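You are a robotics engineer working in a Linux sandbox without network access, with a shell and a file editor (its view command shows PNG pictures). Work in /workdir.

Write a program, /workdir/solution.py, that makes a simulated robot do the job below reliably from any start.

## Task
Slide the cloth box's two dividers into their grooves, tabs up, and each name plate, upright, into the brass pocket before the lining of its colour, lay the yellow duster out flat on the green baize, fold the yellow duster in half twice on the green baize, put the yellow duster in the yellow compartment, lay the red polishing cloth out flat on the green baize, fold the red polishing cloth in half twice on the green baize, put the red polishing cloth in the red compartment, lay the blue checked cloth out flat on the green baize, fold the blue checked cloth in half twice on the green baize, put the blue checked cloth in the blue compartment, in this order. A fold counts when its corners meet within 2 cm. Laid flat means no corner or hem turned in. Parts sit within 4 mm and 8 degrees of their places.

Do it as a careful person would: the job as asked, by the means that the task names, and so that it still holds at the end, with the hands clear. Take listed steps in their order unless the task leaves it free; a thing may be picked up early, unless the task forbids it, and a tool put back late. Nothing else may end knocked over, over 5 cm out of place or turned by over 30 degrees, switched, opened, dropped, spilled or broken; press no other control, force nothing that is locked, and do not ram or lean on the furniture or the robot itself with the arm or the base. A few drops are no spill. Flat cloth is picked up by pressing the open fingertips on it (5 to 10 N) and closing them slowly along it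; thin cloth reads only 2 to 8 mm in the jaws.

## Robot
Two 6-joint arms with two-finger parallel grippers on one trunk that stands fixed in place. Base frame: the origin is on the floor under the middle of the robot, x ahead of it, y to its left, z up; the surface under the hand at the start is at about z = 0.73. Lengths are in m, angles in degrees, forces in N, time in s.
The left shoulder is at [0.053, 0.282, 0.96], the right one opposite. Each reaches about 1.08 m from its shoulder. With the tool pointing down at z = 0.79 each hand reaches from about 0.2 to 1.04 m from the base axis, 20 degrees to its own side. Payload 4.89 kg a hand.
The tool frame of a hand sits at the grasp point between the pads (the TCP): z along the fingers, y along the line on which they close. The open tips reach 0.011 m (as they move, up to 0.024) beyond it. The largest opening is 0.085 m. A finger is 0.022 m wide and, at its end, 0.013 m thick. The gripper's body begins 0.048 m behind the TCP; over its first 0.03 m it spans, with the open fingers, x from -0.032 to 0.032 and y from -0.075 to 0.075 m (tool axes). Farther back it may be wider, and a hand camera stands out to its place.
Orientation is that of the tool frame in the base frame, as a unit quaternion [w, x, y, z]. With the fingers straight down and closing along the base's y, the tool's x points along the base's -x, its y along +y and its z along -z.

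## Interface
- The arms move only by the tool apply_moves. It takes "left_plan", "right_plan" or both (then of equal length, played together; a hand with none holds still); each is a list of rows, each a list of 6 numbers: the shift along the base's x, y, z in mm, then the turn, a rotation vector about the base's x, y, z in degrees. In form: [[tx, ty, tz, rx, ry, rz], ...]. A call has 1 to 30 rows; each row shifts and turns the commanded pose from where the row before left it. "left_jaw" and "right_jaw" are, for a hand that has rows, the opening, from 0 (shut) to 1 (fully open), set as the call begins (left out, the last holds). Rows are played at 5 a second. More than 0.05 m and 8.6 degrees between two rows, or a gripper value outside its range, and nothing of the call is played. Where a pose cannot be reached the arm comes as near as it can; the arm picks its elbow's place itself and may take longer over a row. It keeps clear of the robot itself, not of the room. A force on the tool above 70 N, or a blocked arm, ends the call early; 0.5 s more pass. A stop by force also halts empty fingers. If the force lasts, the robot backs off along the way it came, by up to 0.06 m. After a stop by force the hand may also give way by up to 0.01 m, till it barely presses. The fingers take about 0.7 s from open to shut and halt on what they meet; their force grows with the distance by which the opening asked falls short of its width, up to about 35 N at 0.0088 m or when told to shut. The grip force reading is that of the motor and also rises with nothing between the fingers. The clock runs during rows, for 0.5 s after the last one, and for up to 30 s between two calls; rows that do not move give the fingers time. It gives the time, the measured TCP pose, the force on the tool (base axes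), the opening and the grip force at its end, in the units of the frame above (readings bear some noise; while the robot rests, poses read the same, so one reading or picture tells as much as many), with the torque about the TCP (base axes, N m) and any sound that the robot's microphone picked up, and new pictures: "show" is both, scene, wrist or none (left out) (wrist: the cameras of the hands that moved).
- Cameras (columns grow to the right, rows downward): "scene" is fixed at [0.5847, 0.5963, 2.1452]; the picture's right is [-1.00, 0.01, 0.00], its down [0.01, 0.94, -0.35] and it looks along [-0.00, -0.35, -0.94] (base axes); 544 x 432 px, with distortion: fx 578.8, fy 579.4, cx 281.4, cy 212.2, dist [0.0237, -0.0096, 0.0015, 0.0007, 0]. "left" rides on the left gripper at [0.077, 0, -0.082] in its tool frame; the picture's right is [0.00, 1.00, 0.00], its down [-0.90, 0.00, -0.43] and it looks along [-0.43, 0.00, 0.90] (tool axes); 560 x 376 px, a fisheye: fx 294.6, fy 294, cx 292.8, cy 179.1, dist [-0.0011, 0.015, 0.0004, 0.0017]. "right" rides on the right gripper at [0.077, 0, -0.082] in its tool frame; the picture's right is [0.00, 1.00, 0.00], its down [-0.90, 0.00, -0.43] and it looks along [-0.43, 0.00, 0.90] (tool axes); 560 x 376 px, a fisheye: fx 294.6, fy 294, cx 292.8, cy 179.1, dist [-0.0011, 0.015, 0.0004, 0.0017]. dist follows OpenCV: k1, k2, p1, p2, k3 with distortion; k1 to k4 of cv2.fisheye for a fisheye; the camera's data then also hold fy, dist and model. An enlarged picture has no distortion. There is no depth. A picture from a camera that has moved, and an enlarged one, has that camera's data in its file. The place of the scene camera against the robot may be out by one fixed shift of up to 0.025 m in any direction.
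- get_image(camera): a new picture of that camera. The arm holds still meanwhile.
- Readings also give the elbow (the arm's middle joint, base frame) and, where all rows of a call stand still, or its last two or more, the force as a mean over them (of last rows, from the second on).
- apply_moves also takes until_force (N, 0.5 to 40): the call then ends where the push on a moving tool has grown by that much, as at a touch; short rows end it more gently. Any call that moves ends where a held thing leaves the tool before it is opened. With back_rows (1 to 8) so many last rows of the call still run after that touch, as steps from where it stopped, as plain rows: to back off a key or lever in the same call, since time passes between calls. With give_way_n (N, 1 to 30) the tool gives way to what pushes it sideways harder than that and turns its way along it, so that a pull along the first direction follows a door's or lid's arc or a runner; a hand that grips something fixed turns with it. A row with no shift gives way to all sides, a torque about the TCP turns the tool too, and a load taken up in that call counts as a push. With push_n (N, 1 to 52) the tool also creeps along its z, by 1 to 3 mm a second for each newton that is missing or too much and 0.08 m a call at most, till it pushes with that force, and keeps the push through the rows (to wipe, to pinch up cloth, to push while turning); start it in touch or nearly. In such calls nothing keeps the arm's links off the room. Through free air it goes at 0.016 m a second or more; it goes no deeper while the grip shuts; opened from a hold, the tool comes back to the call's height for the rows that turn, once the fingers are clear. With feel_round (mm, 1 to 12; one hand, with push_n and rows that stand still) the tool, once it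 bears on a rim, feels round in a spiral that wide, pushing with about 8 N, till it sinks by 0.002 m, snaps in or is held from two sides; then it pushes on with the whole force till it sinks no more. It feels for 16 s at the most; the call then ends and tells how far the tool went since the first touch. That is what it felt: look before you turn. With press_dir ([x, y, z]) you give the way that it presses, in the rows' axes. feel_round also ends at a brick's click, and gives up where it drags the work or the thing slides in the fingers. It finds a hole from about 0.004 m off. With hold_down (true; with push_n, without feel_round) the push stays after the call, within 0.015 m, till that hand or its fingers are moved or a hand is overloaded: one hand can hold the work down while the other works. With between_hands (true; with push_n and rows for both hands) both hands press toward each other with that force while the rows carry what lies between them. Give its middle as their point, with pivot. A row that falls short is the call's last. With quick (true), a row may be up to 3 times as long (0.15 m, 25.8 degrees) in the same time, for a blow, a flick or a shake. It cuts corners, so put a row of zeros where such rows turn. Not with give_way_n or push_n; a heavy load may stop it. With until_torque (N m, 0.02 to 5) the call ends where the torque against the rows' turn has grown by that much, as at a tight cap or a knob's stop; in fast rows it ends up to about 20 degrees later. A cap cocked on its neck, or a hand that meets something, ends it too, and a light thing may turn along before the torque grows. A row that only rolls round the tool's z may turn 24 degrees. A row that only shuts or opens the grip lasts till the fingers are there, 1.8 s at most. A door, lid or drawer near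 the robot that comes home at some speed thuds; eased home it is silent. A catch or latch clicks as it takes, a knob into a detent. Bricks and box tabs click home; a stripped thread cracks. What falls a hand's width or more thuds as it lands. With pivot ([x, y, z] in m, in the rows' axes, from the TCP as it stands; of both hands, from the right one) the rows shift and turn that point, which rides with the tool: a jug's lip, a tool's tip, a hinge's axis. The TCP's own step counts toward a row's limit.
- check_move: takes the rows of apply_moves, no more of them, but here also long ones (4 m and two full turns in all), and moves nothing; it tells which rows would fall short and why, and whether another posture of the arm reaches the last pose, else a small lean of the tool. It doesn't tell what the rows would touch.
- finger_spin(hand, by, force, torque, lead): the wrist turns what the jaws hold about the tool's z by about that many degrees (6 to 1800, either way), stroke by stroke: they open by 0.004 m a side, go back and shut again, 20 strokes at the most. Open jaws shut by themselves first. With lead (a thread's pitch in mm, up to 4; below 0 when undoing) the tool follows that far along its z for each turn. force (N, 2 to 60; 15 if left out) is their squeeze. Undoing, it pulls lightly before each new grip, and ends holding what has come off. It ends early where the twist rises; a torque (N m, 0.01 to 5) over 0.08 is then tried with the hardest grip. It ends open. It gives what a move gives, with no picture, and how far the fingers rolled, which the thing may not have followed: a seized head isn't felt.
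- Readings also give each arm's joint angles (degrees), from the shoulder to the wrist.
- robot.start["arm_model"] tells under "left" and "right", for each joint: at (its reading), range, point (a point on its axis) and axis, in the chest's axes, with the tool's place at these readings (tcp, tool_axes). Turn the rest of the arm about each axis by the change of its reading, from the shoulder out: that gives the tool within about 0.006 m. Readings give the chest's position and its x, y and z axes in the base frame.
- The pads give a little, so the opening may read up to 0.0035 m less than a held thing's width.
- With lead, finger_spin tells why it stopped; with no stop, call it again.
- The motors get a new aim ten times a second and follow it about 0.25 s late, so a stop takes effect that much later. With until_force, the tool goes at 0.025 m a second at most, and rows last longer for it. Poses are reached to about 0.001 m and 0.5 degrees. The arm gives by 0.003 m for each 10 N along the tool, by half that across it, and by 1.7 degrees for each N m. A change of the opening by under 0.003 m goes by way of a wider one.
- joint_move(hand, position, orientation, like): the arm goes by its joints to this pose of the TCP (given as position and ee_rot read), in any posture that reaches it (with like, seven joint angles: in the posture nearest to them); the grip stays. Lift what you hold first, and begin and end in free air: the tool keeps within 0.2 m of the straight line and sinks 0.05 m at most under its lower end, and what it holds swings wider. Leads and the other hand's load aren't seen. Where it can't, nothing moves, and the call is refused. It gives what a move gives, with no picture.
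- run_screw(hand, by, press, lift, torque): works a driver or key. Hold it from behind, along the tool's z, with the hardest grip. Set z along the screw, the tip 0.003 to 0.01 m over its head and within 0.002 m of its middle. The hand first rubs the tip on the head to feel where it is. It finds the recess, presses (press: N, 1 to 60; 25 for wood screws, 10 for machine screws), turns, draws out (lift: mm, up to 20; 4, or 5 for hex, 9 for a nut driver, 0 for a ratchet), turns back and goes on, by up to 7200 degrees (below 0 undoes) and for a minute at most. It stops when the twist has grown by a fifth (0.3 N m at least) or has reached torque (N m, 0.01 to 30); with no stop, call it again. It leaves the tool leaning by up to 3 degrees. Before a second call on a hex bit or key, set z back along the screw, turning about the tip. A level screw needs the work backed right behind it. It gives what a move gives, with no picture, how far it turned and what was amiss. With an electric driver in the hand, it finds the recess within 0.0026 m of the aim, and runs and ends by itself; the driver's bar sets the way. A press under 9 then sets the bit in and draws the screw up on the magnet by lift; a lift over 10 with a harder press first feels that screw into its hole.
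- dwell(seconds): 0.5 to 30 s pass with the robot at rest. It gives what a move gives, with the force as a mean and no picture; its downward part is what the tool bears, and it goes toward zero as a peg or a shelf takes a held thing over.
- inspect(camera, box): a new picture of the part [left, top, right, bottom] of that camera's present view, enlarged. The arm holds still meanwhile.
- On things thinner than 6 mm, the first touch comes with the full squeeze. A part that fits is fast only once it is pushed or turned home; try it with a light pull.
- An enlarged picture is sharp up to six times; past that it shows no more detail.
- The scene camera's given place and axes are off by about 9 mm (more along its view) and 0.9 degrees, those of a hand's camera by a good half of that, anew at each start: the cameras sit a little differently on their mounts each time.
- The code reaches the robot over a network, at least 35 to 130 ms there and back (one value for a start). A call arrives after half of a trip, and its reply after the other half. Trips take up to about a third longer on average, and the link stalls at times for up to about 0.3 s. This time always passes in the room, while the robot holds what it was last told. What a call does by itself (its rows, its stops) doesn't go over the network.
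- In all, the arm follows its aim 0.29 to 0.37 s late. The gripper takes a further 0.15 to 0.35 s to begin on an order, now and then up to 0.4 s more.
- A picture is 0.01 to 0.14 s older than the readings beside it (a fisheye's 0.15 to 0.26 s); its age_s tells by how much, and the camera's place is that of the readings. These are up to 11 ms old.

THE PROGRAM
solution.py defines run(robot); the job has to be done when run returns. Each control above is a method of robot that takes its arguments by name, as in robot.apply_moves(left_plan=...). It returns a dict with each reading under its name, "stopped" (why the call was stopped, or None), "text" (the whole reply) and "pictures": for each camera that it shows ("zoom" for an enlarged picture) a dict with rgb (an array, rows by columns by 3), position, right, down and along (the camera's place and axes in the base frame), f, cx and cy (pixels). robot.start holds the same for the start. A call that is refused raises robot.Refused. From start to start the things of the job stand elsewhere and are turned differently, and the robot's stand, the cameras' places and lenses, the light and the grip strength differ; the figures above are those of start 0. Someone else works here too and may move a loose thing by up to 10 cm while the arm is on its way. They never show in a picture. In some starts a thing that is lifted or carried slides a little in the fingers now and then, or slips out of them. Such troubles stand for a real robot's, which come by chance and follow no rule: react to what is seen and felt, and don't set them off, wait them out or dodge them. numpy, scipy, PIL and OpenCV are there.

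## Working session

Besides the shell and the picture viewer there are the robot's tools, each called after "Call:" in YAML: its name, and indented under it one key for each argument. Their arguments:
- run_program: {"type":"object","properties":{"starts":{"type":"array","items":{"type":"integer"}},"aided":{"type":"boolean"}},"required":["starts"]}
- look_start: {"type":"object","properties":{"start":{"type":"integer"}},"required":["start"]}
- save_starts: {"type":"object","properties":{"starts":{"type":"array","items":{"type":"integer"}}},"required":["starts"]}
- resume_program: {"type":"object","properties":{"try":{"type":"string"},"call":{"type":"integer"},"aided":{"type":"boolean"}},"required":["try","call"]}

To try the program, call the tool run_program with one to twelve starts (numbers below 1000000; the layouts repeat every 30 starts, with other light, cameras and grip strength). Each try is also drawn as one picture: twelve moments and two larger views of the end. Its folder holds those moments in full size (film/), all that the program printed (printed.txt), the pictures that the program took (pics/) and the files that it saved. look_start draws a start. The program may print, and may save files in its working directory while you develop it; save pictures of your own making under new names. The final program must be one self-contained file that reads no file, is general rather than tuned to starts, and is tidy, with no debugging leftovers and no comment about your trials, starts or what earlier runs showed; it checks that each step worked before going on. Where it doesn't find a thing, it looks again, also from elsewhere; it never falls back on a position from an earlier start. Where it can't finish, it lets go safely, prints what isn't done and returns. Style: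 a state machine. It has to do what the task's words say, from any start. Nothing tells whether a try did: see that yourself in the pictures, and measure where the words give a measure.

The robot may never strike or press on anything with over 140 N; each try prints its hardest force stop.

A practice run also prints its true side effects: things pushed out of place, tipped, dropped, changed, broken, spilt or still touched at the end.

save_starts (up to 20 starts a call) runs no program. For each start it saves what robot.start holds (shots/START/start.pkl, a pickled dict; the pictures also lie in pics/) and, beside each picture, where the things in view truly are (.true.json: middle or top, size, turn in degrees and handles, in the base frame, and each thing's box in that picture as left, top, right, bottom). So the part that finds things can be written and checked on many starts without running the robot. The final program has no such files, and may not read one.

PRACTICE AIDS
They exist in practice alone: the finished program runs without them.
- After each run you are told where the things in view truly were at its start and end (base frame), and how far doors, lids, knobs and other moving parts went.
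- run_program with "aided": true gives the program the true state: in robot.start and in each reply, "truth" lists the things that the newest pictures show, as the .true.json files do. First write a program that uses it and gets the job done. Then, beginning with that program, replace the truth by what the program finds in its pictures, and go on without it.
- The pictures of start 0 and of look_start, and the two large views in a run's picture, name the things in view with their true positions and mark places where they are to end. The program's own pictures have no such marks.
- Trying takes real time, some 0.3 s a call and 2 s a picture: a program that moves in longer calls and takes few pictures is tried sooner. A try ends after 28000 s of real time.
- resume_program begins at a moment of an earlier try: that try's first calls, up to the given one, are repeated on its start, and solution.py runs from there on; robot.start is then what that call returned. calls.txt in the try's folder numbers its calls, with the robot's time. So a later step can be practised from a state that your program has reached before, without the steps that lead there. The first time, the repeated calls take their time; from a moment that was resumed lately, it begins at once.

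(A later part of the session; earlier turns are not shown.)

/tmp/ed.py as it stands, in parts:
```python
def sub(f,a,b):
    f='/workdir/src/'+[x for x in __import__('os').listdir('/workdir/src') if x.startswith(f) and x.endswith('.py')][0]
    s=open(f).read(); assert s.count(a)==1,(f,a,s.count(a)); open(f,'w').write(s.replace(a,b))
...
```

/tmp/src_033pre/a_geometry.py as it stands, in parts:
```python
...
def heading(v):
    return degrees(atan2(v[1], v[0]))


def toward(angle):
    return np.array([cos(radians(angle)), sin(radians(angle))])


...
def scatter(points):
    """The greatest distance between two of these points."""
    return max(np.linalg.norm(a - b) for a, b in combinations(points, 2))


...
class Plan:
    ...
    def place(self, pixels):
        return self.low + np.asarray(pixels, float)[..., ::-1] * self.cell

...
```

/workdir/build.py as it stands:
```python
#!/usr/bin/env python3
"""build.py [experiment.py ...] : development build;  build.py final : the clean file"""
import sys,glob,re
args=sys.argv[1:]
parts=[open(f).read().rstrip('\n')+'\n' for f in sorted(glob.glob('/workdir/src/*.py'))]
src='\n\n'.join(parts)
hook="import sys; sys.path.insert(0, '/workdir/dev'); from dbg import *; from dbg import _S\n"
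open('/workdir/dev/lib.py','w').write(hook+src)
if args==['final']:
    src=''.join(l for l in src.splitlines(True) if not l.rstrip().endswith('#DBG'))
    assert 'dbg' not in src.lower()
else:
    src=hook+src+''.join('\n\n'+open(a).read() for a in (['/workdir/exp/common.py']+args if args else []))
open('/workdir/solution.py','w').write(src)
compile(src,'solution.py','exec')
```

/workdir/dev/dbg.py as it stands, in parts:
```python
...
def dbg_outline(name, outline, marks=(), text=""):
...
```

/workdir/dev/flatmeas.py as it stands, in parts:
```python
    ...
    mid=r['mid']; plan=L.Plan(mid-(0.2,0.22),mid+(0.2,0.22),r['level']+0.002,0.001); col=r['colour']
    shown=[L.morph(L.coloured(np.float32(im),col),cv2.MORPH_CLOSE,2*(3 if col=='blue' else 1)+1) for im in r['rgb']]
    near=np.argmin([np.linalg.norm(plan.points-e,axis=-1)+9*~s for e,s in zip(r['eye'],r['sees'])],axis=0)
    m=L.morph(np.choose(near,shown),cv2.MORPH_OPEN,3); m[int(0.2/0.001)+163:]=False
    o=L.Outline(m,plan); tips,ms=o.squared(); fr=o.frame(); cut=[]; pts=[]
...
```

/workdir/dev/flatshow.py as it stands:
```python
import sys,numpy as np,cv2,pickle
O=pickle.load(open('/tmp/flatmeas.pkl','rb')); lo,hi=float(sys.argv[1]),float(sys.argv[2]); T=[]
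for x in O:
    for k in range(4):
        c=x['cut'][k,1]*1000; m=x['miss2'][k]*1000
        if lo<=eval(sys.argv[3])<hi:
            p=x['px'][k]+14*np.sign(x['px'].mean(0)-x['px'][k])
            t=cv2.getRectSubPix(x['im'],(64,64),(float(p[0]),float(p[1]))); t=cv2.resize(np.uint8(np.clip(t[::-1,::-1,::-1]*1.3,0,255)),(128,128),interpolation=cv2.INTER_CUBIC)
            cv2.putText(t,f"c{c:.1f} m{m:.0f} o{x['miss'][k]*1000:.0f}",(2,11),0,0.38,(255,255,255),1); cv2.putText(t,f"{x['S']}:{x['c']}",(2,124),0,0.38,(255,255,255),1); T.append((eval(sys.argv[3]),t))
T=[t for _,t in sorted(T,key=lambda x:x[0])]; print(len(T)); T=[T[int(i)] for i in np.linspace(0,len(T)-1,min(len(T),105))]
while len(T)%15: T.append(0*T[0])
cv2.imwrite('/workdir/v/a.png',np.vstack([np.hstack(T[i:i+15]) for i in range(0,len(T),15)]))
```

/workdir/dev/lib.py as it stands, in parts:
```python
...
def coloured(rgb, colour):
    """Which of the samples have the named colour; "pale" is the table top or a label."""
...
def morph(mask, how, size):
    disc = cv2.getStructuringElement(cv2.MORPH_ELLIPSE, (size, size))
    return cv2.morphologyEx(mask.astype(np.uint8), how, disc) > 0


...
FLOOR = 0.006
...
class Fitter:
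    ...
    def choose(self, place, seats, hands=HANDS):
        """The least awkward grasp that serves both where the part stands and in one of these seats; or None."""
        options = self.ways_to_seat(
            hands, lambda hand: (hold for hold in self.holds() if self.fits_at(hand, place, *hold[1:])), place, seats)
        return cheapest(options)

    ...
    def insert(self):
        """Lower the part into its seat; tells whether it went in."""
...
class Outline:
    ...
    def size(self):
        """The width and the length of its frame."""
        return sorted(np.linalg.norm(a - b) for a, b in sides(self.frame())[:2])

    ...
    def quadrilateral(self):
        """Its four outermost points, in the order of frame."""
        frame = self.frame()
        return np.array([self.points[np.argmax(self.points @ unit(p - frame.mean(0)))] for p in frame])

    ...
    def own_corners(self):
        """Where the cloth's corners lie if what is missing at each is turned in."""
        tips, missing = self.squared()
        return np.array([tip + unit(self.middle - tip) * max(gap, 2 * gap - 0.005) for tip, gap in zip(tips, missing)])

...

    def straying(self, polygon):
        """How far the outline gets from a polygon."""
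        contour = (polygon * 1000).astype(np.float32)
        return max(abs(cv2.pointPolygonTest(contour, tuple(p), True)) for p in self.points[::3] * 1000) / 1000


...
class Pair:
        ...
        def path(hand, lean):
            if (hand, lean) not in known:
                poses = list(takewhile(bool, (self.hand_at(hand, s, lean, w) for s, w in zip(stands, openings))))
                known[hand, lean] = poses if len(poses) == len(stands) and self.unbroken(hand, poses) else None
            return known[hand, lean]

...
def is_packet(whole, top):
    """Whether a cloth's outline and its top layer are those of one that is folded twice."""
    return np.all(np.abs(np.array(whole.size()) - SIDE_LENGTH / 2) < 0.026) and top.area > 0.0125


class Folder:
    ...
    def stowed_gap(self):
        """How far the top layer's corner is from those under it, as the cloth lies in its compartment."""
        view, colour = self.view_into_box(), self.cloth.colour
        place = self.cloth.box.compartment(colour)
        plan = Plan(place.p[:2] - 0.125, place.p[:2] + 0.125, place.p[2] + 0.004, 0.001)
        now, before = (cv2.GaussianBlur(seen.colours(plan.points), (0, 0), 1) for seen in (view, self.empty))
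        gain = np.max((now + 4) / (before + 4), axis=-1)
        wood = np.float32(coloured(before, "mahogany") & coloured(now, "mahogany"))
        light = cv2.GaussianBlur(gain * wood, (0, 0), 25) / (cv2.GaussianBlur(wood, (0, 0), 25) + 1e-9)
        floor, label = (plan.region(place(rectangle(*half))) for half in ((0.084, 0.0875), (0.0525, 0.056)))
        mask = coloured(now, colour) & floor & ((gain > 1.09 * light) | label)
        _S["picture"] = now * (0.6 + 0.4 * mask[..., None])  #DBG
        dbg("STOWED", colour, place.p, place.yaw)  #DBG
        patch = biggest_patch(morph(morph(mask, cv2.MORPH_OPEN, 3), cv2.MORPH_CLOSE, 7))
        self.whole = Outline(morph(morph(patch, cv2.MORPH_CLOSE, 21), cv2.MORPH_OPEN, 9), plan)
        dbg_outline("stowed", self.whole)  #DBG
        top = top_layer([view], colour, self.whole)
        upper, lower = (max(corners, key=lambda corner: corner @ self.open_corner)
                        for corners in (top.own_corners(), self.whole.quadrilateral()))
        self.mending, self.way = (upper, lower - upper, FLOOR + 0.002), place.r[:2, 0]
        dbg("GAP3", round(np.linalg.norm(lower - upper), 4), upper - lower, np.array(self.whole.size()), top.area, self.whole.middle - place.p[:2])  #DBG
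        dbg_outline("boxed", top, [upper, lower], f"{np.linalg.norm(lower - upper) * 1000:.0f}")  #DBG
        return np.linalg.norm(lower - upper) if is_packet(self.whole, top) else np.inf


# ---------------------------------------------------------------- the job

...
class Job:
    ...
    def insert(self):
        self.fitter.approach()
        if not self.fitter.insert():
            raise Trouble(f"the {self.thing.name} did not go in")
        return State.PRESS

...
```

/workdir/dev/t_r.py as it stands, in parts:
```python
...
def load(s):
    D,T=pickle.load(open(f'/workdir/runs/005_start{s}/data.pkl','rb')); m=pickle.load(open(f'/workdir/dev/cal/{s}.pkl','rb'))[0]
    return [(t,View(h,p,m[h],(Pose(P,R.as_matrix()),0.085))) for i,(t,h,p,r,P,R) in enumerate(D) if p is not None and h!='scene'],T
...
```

View /workdir/v/a.png

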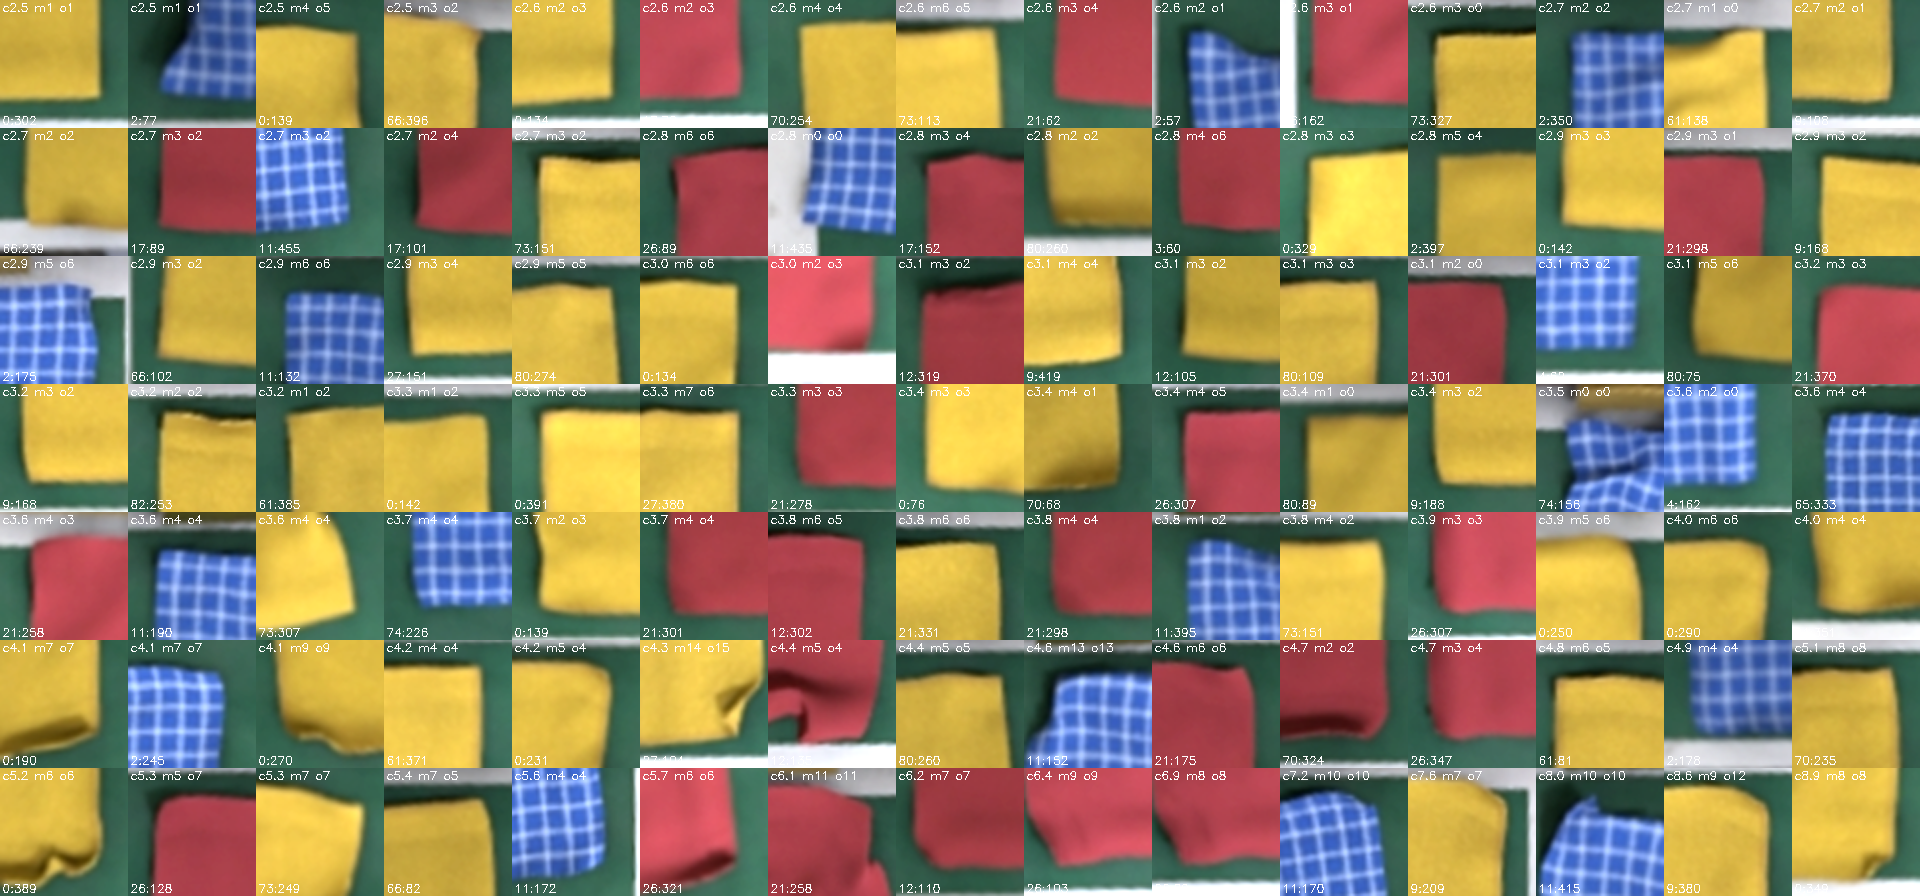

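```bash
cd /workdir/dev; python3 - <<'E'
s=open('flatmeas.py').read()
s=s.replace("""    shown=[L.morph(L.coloured(np.float32(im),col),cv2.MORPH_CLOSE,2*(3 if col=='blue' else 1)+1) for im in r['rgb']]
""","""    def strong(im):
        im=np.float32(im); m=L.coloured(im,col); ch=im@np.float32({'yellow':(1,0,-1),'red':(1,-1,0),'blue':(-0.48,-0.2,1)}[col]) if col!='blue' else np.minimum(im[...,2]-0.6*im[...,1],9e9)
        return m&(ch>float(sys.argv[1])*np.median(ch[m]))
    shown=[L.morph(strong(im),cv2.MORPH_CLOSE,2*(3 if col=='blue' else 1)+1) for im in r['rgb']]
""")
s=s.replace("    m=L.morph(np.choose(near,shown),cv2.MORPH_OPEN,3)","    m=L.morph(np.choose(near,shown) if sys.argv[2]=='near' else np.all(np.array(shown)|~np.array(r['sees']),axis=0)&np.any(r['sees'],axis=0),cv2.MORPH_OPEN,3)")
s+="\nfor col in ('yellow','red','blue'): print(col,np.percentile([x['area2']-x['area'] for x in out if x['colour']==col],[10,50,90]).round(4),np.percentile([x['miss2'] for x in out if x['colour']==col],[50,75],axis=0).round(4).tolist())\n"
open('flatmeas.py','w').write(s)
E
python3 flatmeas.py 0.45 all; python3 flatmeas.py 0.45 near; python3 flatshow.py 3.5 10 m
```

```text
miss [[0.0, 1.3, 2.5, 3.9, 7.7], [1.1, 2.5, 4.7, 6.6, 10.5], [0.0, 1.9, 3.5, 5.2, 7.4], [0.8, 1.8, 2.6, 4.0, 8.1]]
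miss2 [[0.0, 1.3, 2.4, 4.0, 7.8], [1.1, 2.5, 4.4, 6.2, 10.4], [0.0, 1.9, 3.4, 5.2, 7.3], [0.6, 1.7, 2.6, 3.9, 7.3]]
cut6 [[1.5, 1.9, 2.3, 3.2, 4.8], [1.7, 2.2, 2.9, 4.1, 5.7], [1.7, 2.2, 2.8, 3.7, 4.7], [1.7, 2.2, 2.7, 3.4, 4.8]]
cut9 [[1.3, 1.8, 2.3, 3.3, 5.2], [1.6, 2.2, 3.0, 4.2, 6.5], [1.6, 2.1, 2.8, 3.5, 4.8], [1.6, 2.1, 2.7, 3.5, 5.9]]
cut12 [[1.2, 1.8, 2.4, 3.5, 5.9], [1.7, 2.3, 3.1, 4.4, 7.1], [1.6, 2.2, 2.9, 3.7, 5.2], [1.6, 2.1, 2.8, 3.7, 6.4]]
[-0.0006 -0.0001  0.    ]
yellow [-0.0003 -0.0001  0.    ] [[0.0026, 0.005, 0.0038, 0.0027], [0.0042, 0.0066, 0.0055, 0.0038]]
red [-0.0001 -0.0001  0.    ] [[0.0028, 0.0042, 0.0027, 0.0023], [0.0041, 0.006, 0.0041, 0.0039]]
blue [-0.0008 -0.0005 -0.0003] [[0.0021, 0.0039, 0.0034, 0.0027], [0.0032, 0.0055, 0.0055, 0.0044]]
miss [[0.0, 1.3, 2.5, 3.9, 7.7], [1.1, 2.5, 4.7, 6.6, 10.5], [0.0, 1.9, 3.5, 5.2, 7.4], [0.8, 1.8, 2.6, 4.0, 8.1]]
miss2 [[0.8, 1.3, 2.4, 3.8, 7.7], [1.5, 2.7, 4.3, 6.2, 10.1], [0.0, 1.9, 3.4, 4.9, 6.9], [0.7, 1.6, 2.5, 3.8, 7.4]]
cut6 [[1.5, 1.9, 2.3, 3.1, 5.0], [1.7, 2.2, 2.9, 4.1, 6.0], [1.8, 2.2, 2.9, 3.7, 4.7], [1.6, 2.1, 2.6, 3.3, 4.8]]
cut9 [[1.4, 1.8, 2.3, 3.1, 5.5], [1.6, 2.2, 3.0, 4.3, 6.7], [1.7, 2.2, 2.8, 3.5, 4.8], [1.5, 2.0, 2.6, 3.4, 5.8]]
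cut12 [[1.4, 1.8, 2.5, 3.5, 6.1], [1.7, 2.3, 3.2, 4.6, 7.3], [1.7, 2.2, 2.9, 3.7, 5.3], [1.6, 2.1, 2.7, 3.7, 6.4]]
[-0.0004  0.0002  0.0006]
yellow [0.     0.0002 0.0006] [[0.0025, 0.0047, 0.0038, 0.0028], [0.0039, 0.0065, 0.0052, 0.0038]]
red [0.0002 0.0004 0.0008] [[0.0023, 0.0041, 0.0029, 0.0023], [0.0039, 0.0061, 0.004, 0.0033]]
blue [-0.0006 -0.0003 -0.0001] [[0.0023, 0.0039, 0.0034, 0.0023], [0.0033, 0.0054, 0.0053, 0.0044]]
496
```

View /workdir/v/a.png

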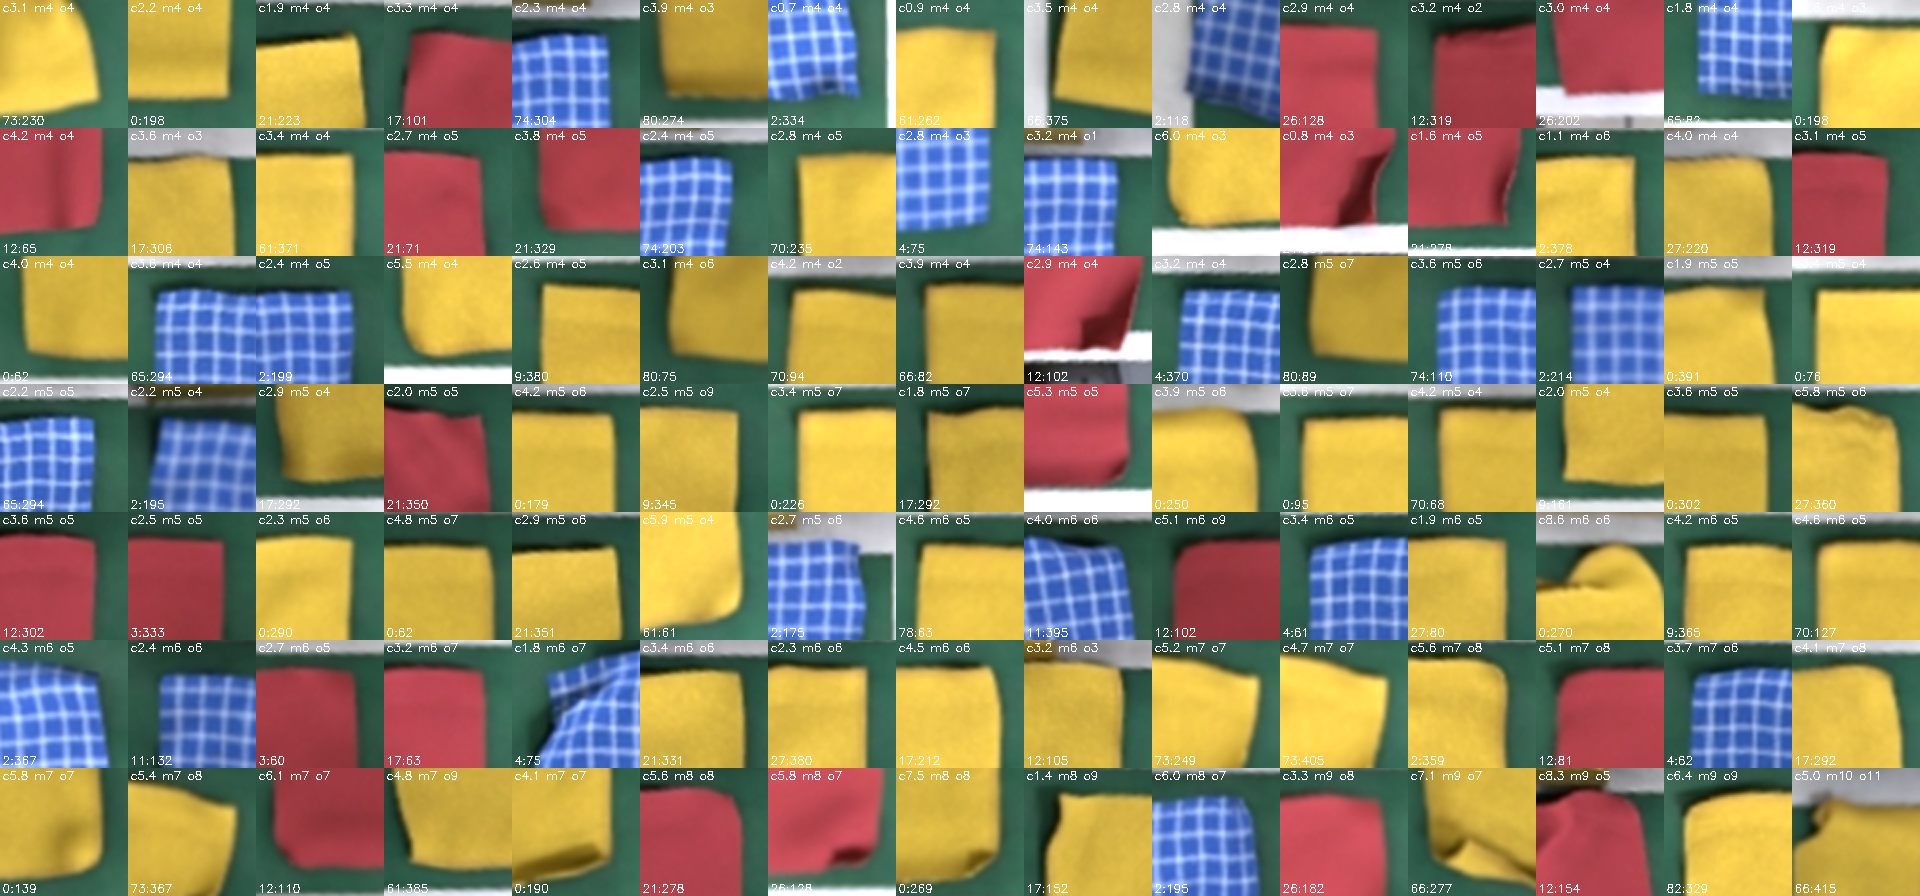

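```bash
cd /workdir/dev; cat > flatshow2.py <<'E'
import sys,numpy as np,cv2,pickle
O=pickle.load(open('/tmp/flatmeas.pkl','rb')); T=[]
for x in O:
    A,S,Y,M=x['area']*1e4,x['sides'].min()*1000,x['stray']*1000,x['miss'].max()*1000
    if eval(sys.argv[1]):
        p=x['px'].mean(0); t=cv2.getRectSubPix(x['im'],(310,310),(float(p[0]),float(p[1]))); t=cv2.resize(np.uint8(np.clip(t[::-1,::-1,::-1]*1.25,0,255)),(232,232),interpolation=cv2.INTER_AREA)
        cv2.putText(t,f"A{A:.0f} S{S:.0f} Y{Y:.0f} M{M:.0f}",(40,110),0,0.42,(0,0,0),1); cv2.putText(t,f"{x['run']}_{x['S']}:{x['c']}",(40,128),0,0.42,(0,0,0),1); T.append((eval(sys.argv[2]),t))
T=[t for _,t in sorted(T,key=lambda x:x[0])]; print(len(T)); T=[T[int(i)] for i in np.linspace(0,len(T)-1,min(len(T),48))]
while len(T)%8: T.append(0*T[0])
cv2.imwrite('/workdir/v/a.png',np.vstack([np.hstack(T[i:i+8]) for i in range(0,len(T),8)]))
E
python3 flatshow2.py "M<6.8 and A>704 and S>261 and Y<11" S;  python3 flatshow2.py "M<6.8 and not(A>704 and S>261 and Y<11) and x['S']!='73'" A
```

```text
114
64
```

View /workdir/v/a.png

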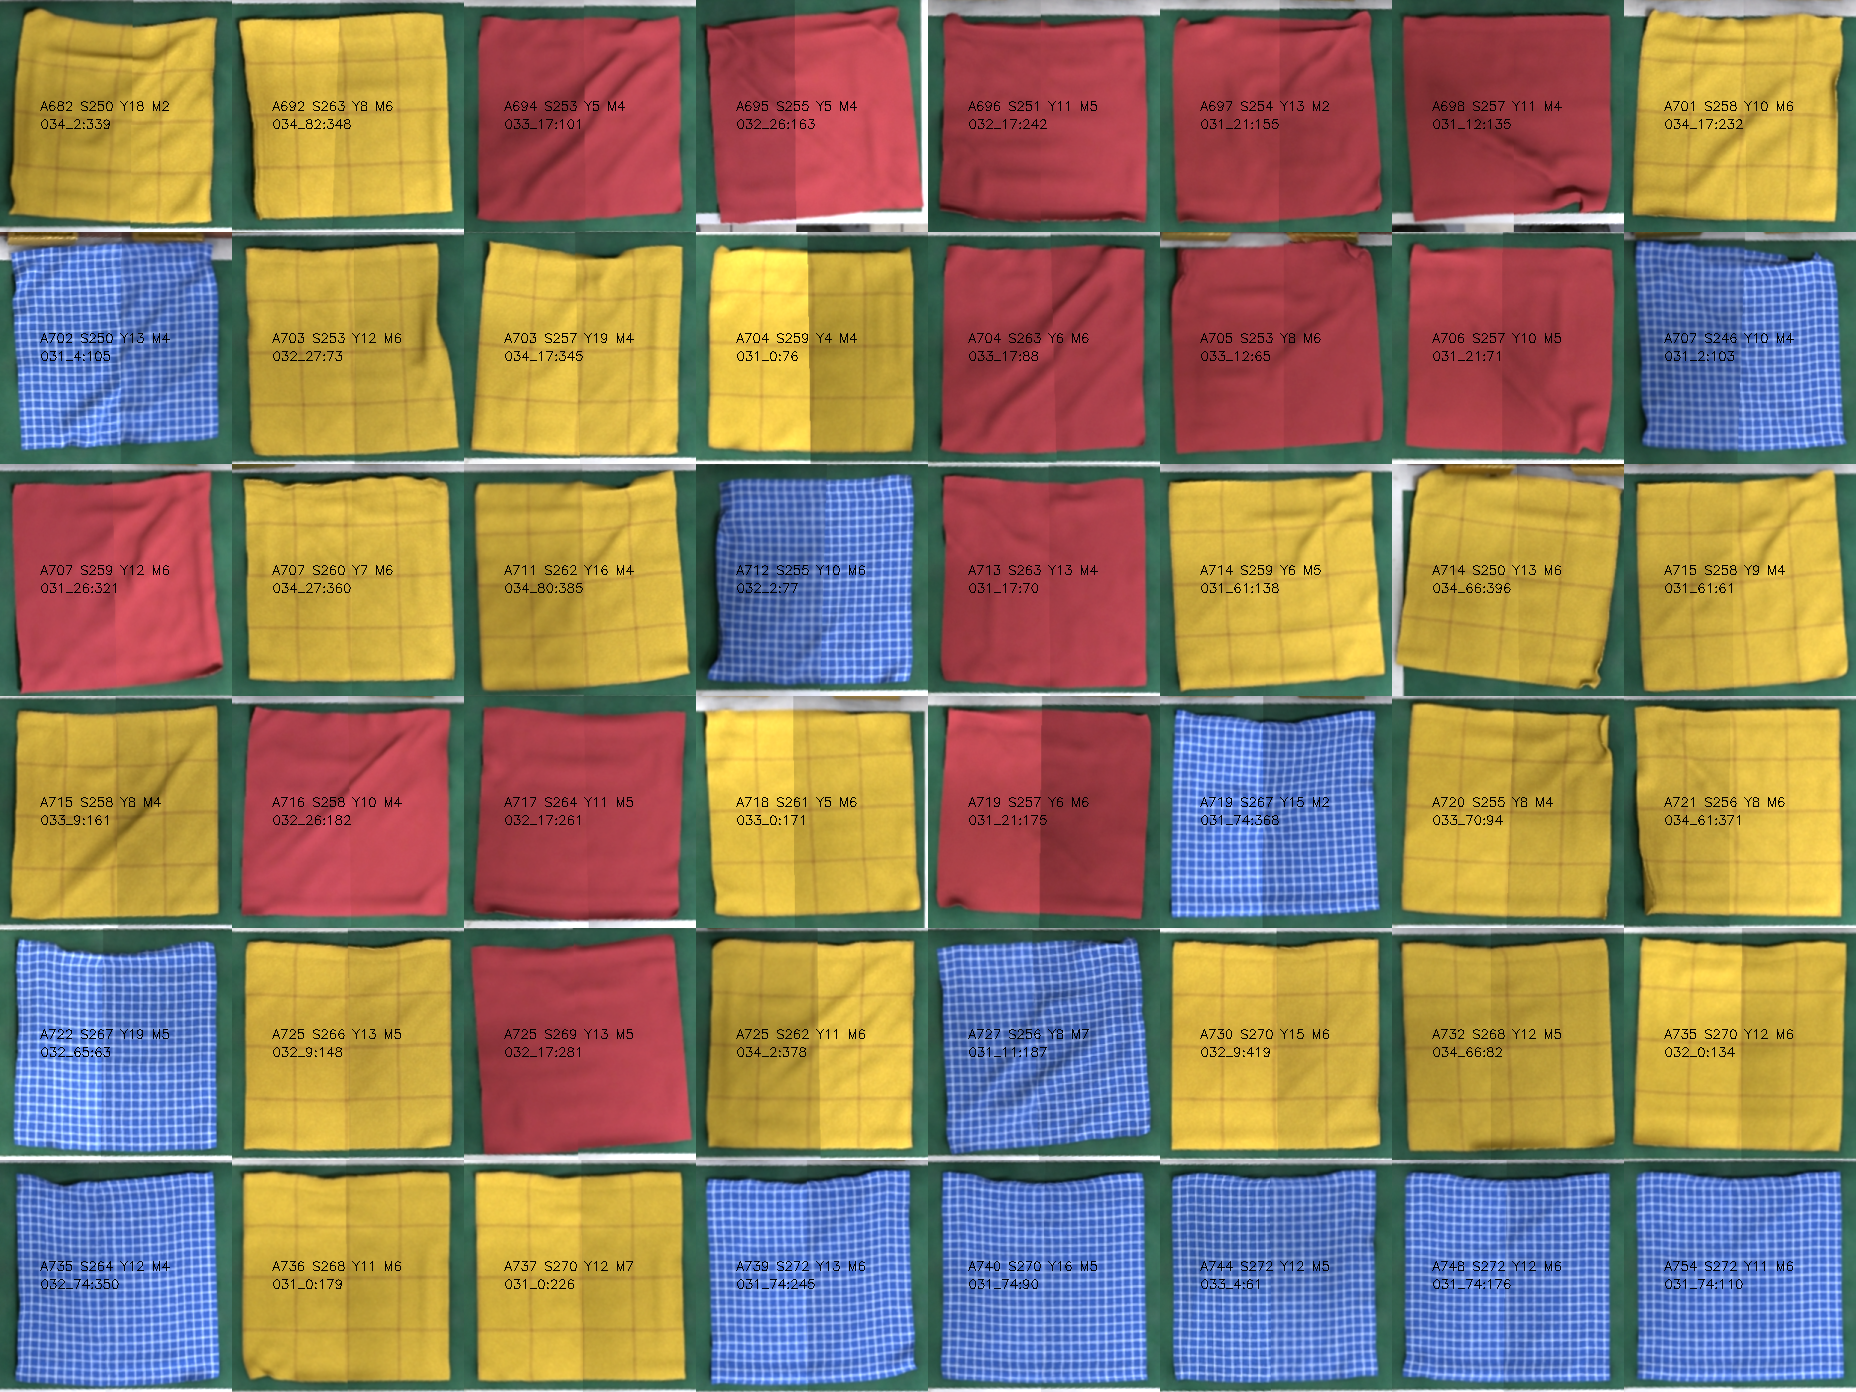

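```bash
cd /workdir; cat dev/t_box3.py; cat dev/ed.py; grep -n "def scatter" -A4 src/*.py; grep -n "FLOOR" src/*.py | head
```

```text
from t_ratio import *
import types
T=[]; seen=set(); lo,hi=int(sys.argv[1]),int(sys.argv[2]); px=int(sys.argv[3]); k=0
for d,colour,place,e,n,c in cases(sorted(g for r in sys.argv[4:] for g in glob.glob(f'../runs/{r}_start*'))):
    k+=1
    if not lo<=k<hi: continue
    f=L.Folder.__new__(L.Folder); f.cloth=types.SimpleNamespace(colour=colour,box=types.SimpleNamespace(compartment=lambda c:place))
    f.empty=get_view(L,e); v=get_view(L,n); f.view_into_box=lambda:v; f.open_corner=np.array([-1,-1.]); flip=''
    for l in open(d+'/log.txt'):
        m=re.match(r'\[c(\d+) .*carry.*\[(.*)\]$',l.strip())
        if m and int(m.group(1))<c: f.open_corner=np.array(m.group(2).split(),float)
        m=re.match(r'\[c(\d+) .*fold two \w+ \[(.*)\]',l)
        if m and int(m.group(1))<c: w=np.array(m.group(2).split(),float)
    flip='F' if f.open_corner[1]*-w[1]>0 else ''
    tops=[]; real=L.top_layer; L.top_layer=lambda *a:(tops.append(real(*a)),tops[-1])[1]
    try: g=f.stowed_gap()
    except Exception as x: print(d,c,repr(x)); continue
    finally: L.top_layer=real
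    plan=L.Plan(place.p[:2]-0.095,place.p[:2]+0.095,place.p[2]+0.004,0.19/px)
    im=np.ascontiguousarray(np.uint8(np.clip(v.colours(plan.points)*1.3,0,255))[...,::-1]); P=lambda p:tuple(int(x) for x in plan.pixel(p))
    for p in f.whole.points[::4]: cv2.circle(im,P(p),0,(255,255,255),-1)
    for p in tops[0].points[::6]: cv2.circle(im,P(p),0,(0,255,0),-1)
    u,s,_=f.mending; cv2.circle(im,P(u),4,(255,0,255),1); cv2.line(im,P(u),P(u+s),(0,255,255),2)
    t=np.ascontiguousarray(im[::-1,::-1]); cv2.putText(t,d.split('start')[1]+f':{c}{"m" if (d,e) in seen else flip} {g*1000:.0f}',(2,12),0,0.45,(255,255,255),1); T.append(t); seen.add((d,e))
n=2000//px
while len(T)%n: T.append(0*T[0])
cv2.imwrite('../v/a.png',np.vstack([np.hstack(T[i:i+n]) for i in range(0,len(T),n)])); print(k)
def sub(f,a,b):
    f='/workdir/src/'+[x for x in __import__('os').listdir('/workdir/src') if x.startswith(f) and x.endswith('.py')][0]
    s=open(f).read(); assert s.count(a)==1,(f,a,s.count(a)); open(f,'w').write(s.replace(a,b))
def cut(f,a,b,new):
    f='/workdir/src/'+[x for x in __import__('os').listdir('/workdir/src') if x.startswith(f) and x.endswith('.py')][0]
    s=open(f).read(); assert s.count(a)==1,(f,a,s.count(a)); i=s.index(a); j=s.index(b,i+1) if b else len(s); open(f,'w').write(s[:i]+new+s[j:])
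src/a_geometry.py:112:def scatter(points):
src/a_geometry.py-113-    """The greatest distance between two of these points."""
src/a_geometry.py-114-    return max(np.linalg.norm(a - b) for a, b in combinations(points, 2))
src/a_geometry.py-115-
src/a_geometry.py-116-
src/d_things.py:7:FLOOR = 0.006
src/d_things.py:115:    marks = [(any_of(colour), ring(0.064, 0.068, FLOOR, (x, 0), 0.03)) for colour, x in LININGS.items()] + [
src/d_things.py:116:        (any_of("pale", *COLOURS), np.vstack([ring(0.04, 0.04, FLOOR, (x, 0), 0.06) for x in LININGS.values()])),
src/d_things.py:120:        for a, b in sides(rectangle(0.0535, 0.0573, FLOOR, (x, 0)))]
src/d_things.py:121:    solids = [solid(0, 0, 0.269, 0.0955, FLOOR)] + [
src/d_things.py:125:    grooves = [Pose.flat(x, 0, FLOOR, 90) for x in (-0.088, 0.088)]
src/d_things.py:129:        return self.place * Pose([LININGS[colour], 0, FLOOR])
src/d_things.py:210:    return Part(name, "oak", 0.174, 0.006, (0.044, 0.066), RIM - FLOOR, 0.0, 0.001,
src/h_fold.py:182:        self.mending, self.way = (upper, lower - upper, FLOOR + 0.002), place.r[:2, 0]
```

```bash
cd /workdir; sed -n 1,30p src/a_geometry.py; grep -n "^def morph" -A4 src/a_geometry.py; cat dev/t_ratio.py | head -40; python3 - <<'E'
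import sys; sys.path.insert(0,'dev')
from ed import *
sub('e_','''    def straying(self, polygon):''','''    def peaks(self, way):
        """The points at which it juts out along a way farther than on either side of them."""
        reach = gaussian_filter1d(self.points @ way, 1.5, mode="wrap")
        first = np.argmin(reach)
        return np.roll(self.points, -first, axis=0)[find_peaks(np.roll(reach, -first), prominence=0.002)[0]]

    def straying(self, polygon):''')
sub('h_','''        upper, lower = (max(corners, key=lambda corner: corner @ self.open_corner)
                        for corners in (top.own_corners(), self.whole.quadrilateral()))
        self.mending, self.way = (upper, lower - upper, FLOOR + 0.002), place.r[:2, 0]
        dbg("GAP3", round(np.linalg.norm(lower - upper), 4), upper - lower, np.array(self.whole.size()), top.area, self.whole.middle - place.p[:2])  #DBG
        dbg_outline("boxed", top, [upper, lower], f"{np.linalg.norm(lower - upper) * 1000:.0f}")  #DBG
        return np.linalg.norm(lower - upper) if is_packet(self.whole, top) else np.inf''','''        upper, lower = (max(corners, key=lambda corner: corner @ self.open_corner)
                        for corners in (top.own_corners(), self.whole.quadrilateral()))
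        peeping = [point for aside in (-25, 25) for point in self.whole.peaks(toward(heading(upper - top.middle) + aside))
                   if np.linalg.norm(point - upper) < 0.085]
        corners = [upper, lower, *peeping]
        _S["corners"] = corners  #DBG
        dbg("GAP3", round(scatter(corners), 4), upper - lower, np.array(self.whole.size()), top.area, self.whole.middle - place.p[:2])  #DBG
        dbg_outline("boxed", top, corners, f"{scatter(corners) * 1000:.0f}")  #DBG
        return scatter(corners) if is_packet(self.whole, top) else np.inf''')
s=open('dev/t_box3.py').read()
s=s.replace("    u,s,_=f.mending; cv2.circle(im,P(u),4,(255,0,255),1); cv2.line(im,P(u),P(u+s),(0,255,255),2)\n","    for i,u in enumerate(L._S['corners']): cv2.circle(im,P(u),4,(255,0,255) if i==0 else (255,255,0),1)\n")
s=s.replace("    for p in f.whole.points[::4]:","    if (d,e) in seen: continue\n    for p in f.whole.points[::4]:")
open('dev/t_box3.py','w').write(s)
E
```

```text
from collections import namedtuple
from contextlib import suppress
from enum import Enum, auto
from functools import lru_cache
from itertools import combinations, product, takewhile
from math import atan2, cos, degrees, hypot, radians, sin

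import cv2
import numpy as np
from scipy.optimize import least_squares
from scipy.spatial.transform import Rotation

HANDS = ("left", "right")
OTHER = {"left": "right", "right": "left"}
SIDE = {"left": 1.0, "right": -1.0}
UP = np.array([0.0, 0.0, 1.0])
GAMMA = 2.2


class Trouble(Exception):
    """A step did not work and cannot go on as planned."""


class Astray(Trouble):
    """A thing is not where it was looked for."""


# ---------------------------------------------------------------- geometry

def unit(v):
283:def morph(mask, how, size):
284-    disc = cv2.getStructuringElement(cv2.MORPH_ELLIPSE, (size, size))
285-    return cv2.morphologyEx(mask.astype(np.uint8), how, disc) > 0
286-
287-
import sys,re,glob; import lib as L; from dbg import *; import dbg as D
L._S['off']=True
def cases(runs):
    for d in runs:
        empty=None; seen=0
        for l in open(d+'/log.txt'):
            m=re.match(r'\[c(\d+) t\d+ r\d+\] (carry|STOWED) (.*)',l)
            if not m: continue
            c=int(m.group(1))
            if m.group(2)=='carry': empty=c
            else:
                w=m.group(3).replace('[',' ').replace(']',' ').split()
                yield d,w[0],L.Pose.flat(*map(float,w[1:5])),f'{d}/views/{empty:04d}.pkl',f'{d}/views/{c:04d}.pkl',c
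if __name__=='__main__':
    T=[]
    for d,colour,place,e,n,c in cases(sorted(glob.glob('../runs/029_start*'))):
        plan=L.Plan(place.p[:2]-0.125,place.p[:2]+0.125,place.p[2]+0.004,0.001)
        now,before=(cv2.GaussianBlur(get_view(L,f).colours(plan.points),(0,0),1) for f in (n,e))
        ratio=np.max((now+4)/(before+4),axis=-1)
        im=cv2.applyColorMap(np.uint8(np.clip((ratio-0.7)/0.9,0,1)*255),cv2.COLORMAP_TURBO)
        t=np.hstack([np.uint8(now.clip(0,255))[::-1,::-1,::-1],im[::-1,::-1]]); t=cv2.resize(t,(370,185)); cv2.putText(t,d.split('start')[1]+f':{c}',(2,12),0,0.45,(255,255,255),1); T.append(t)
    while len(T)%4: T.append(0*T[0])
    cv2.imwrite('../v/a.png',np.vstack([np.hstack(T[i:i+4]) for i in range(0,len(T),4)]))
```

```bash
cd /workdir; python3 - <<'E'
import sys; sys.path.insert(0,'dev')
from ed import *
sub('a_','from scipy.optimize import least_squares\n','from scipy.ndimage import gaussian_filter1d\nfrom scipy.optimize import least_squares\nfrom scipy.signal import find_peaks\n')
E
python3 build.py >/dev/null; cd dev; python3 t_box3.py 0 200 250 029 030 031
```

```text
59
```

View /workdir/v/a.png

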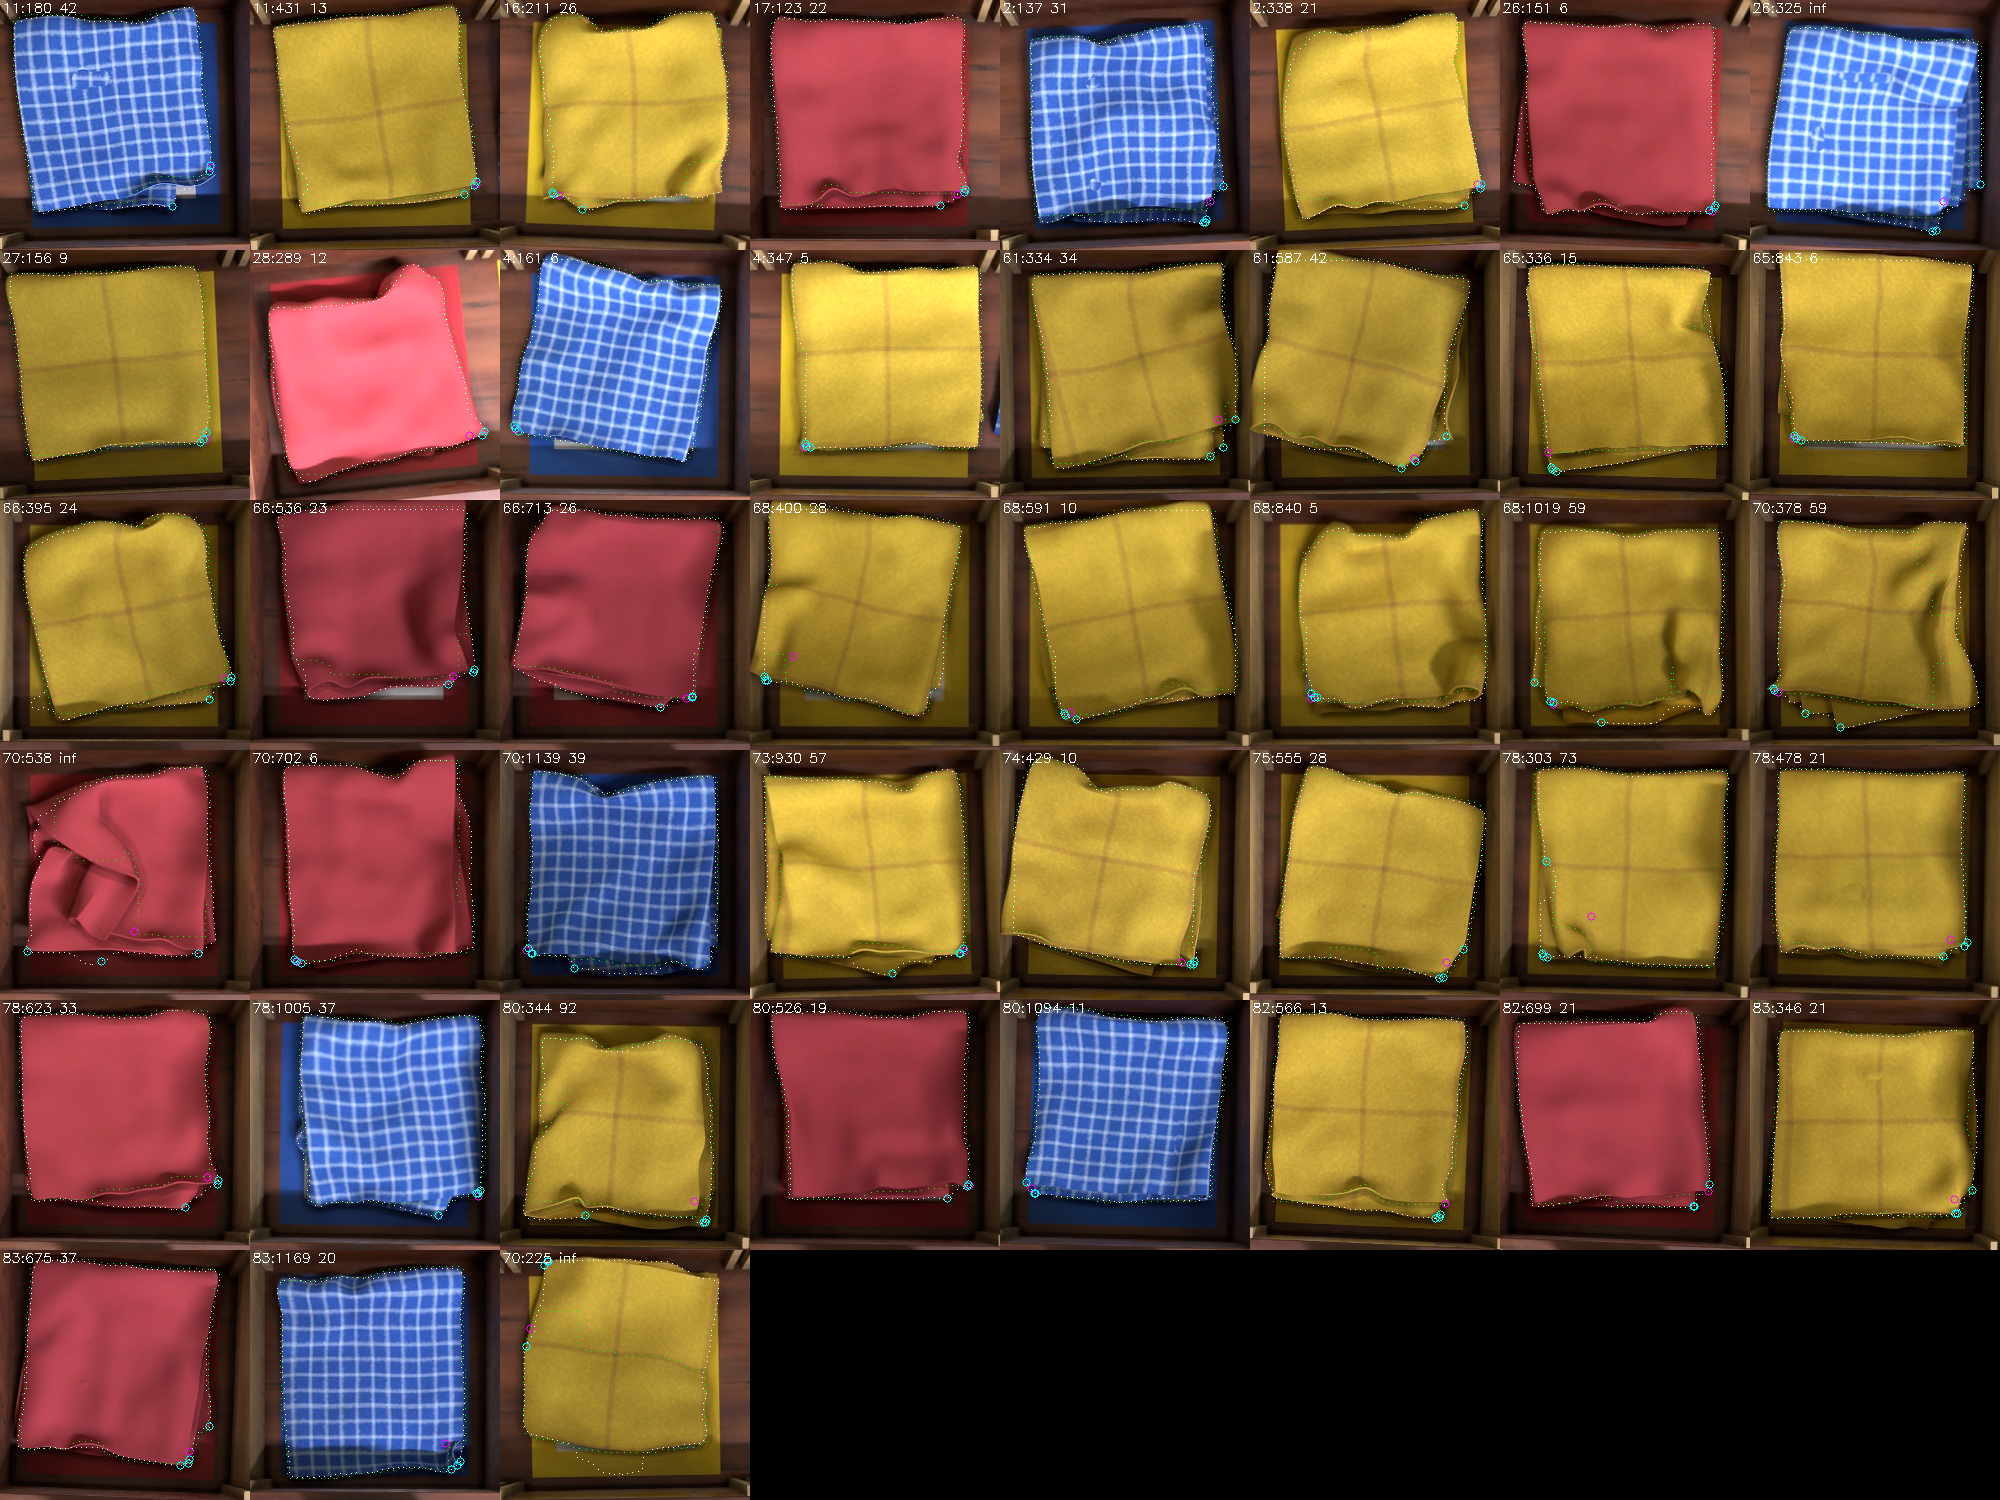

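```bash
cd /workdir; cat > dev/episodes.py <<'E'
import sys,re,glob,numpy as np
E=[]
for run in sys.argv[1:]:
  for d in sorted(glob.glob(f'/workdir/runs/{run}_start*'),key=lambda d:int(d.split('start')[1])):
    ep=None; seen=set()
    for l in open(d+'/log.txt'):
        m=re.match(r'\[c(\d+) t(\d+) r(\d+)\] (.*)',l)
        if not m: continue
        c,t,r,s=m.groups(); a=re.findall(r'\[([^\]]*)\]',s)
        if s.startswith('STATE FETCH') and not (ep and not ep['acts']):
            ep=dict(run=run,S=d.split('start')[1],acts='',miss=[],fresh=s not in seen,t0=int(t),t1=None,near=None); seen.add(s); E.append(ep)
        elif not ep: continue
        elif s.startswith('open?'):
            if float(s.split()[1])>0.0655:
                ep['miss'].append(np.array(a[1].split(),float).max())
                if ep['near'] is None: ep['near']=len(ep['acts']); ep['tn']=int(t)
        elif s.startswith('hold '): ep['acts']+={'span':'S','side':'d','leg':'l','hem':'h'}[s.split()[1]]
        elif s.startswith('FLAT'): ep['t1']=int(t); ep=None
for e in E: e['knot']=any(min(e['miss'][i:i+3])>0.0095 for i in range(len(e['miss'])-2))
N=[e for e in E if e['near'] is not None]
for fresh in (True,False):
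    X=[e for e in N if e['fresh']==fresh]
    print('fresh' if fresh else 'redo',len(X),'knots',sum(e['knot'] for e in X),'holds to near flat',np.mean([e['near'] for e in X]).round(1),'time to near flat',np.mean([e['tn']-e['t0'] for e in X]).round(),'then to flat',np.mean([e['t1']-e['tn'] for e in X if e['t1']]).round())
for k in 'Sld':
    for n in (0,1,2):
        X=[e for e in N if min(e['acts'][:e['near']].count(k),2)==n]; print(k,n,len(X),sum(e['knot'] for e in X),end=' | ')
    print()
print([e['acts'][:e['near']] for e in N if e['knot']])
E
python3 dev/episodes.py 029 030 031 032 033 034; ls runs/034_start*/dbg/lay_*B* | sed 's/.*start//' | tr '\n' ' '
```

```text
fresh 94 knots 9 holds to near flat 3.0 time to near flat 115.0 then to flat 68.0
redo 31 knots 3 holds to near flat 4.3 time to near flat 153.0 then to flat 65.0
S 0 57 4 | S 1 39 4 | S 2 29 4 | 
l 0 26 0 | l 1 68 4 | l 2 31 8 | 
d 0 103 9 | d 1 19 3 | d 2 3 0 | 
['SlSSSllSSSh', 'SlSld', 'lSSllhh', 'lld', 'l', 'llSSSlh', 'l', 'Sl', 'hSllh', 'Slld', 'lh', 'Sll']
0/dbg/lay_003B_2_3.9.jpg 12/dbg/lay_013B_1_5.2.jpg 12/dbg/lay_018B_6_4.0.jpg 2/dbg/lay_003B_1_7.5.jpg 27/dbg/lay_030B_3_5.7.jpg 61/dbg/lay_065B_4_8.3.jpg 61/dbg/lay_070B_9_4.5.jpg 78/dbg/lay_083B_5_7.9.jpg 78/dbg/lay_088B_10_4.0.jpg 
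```

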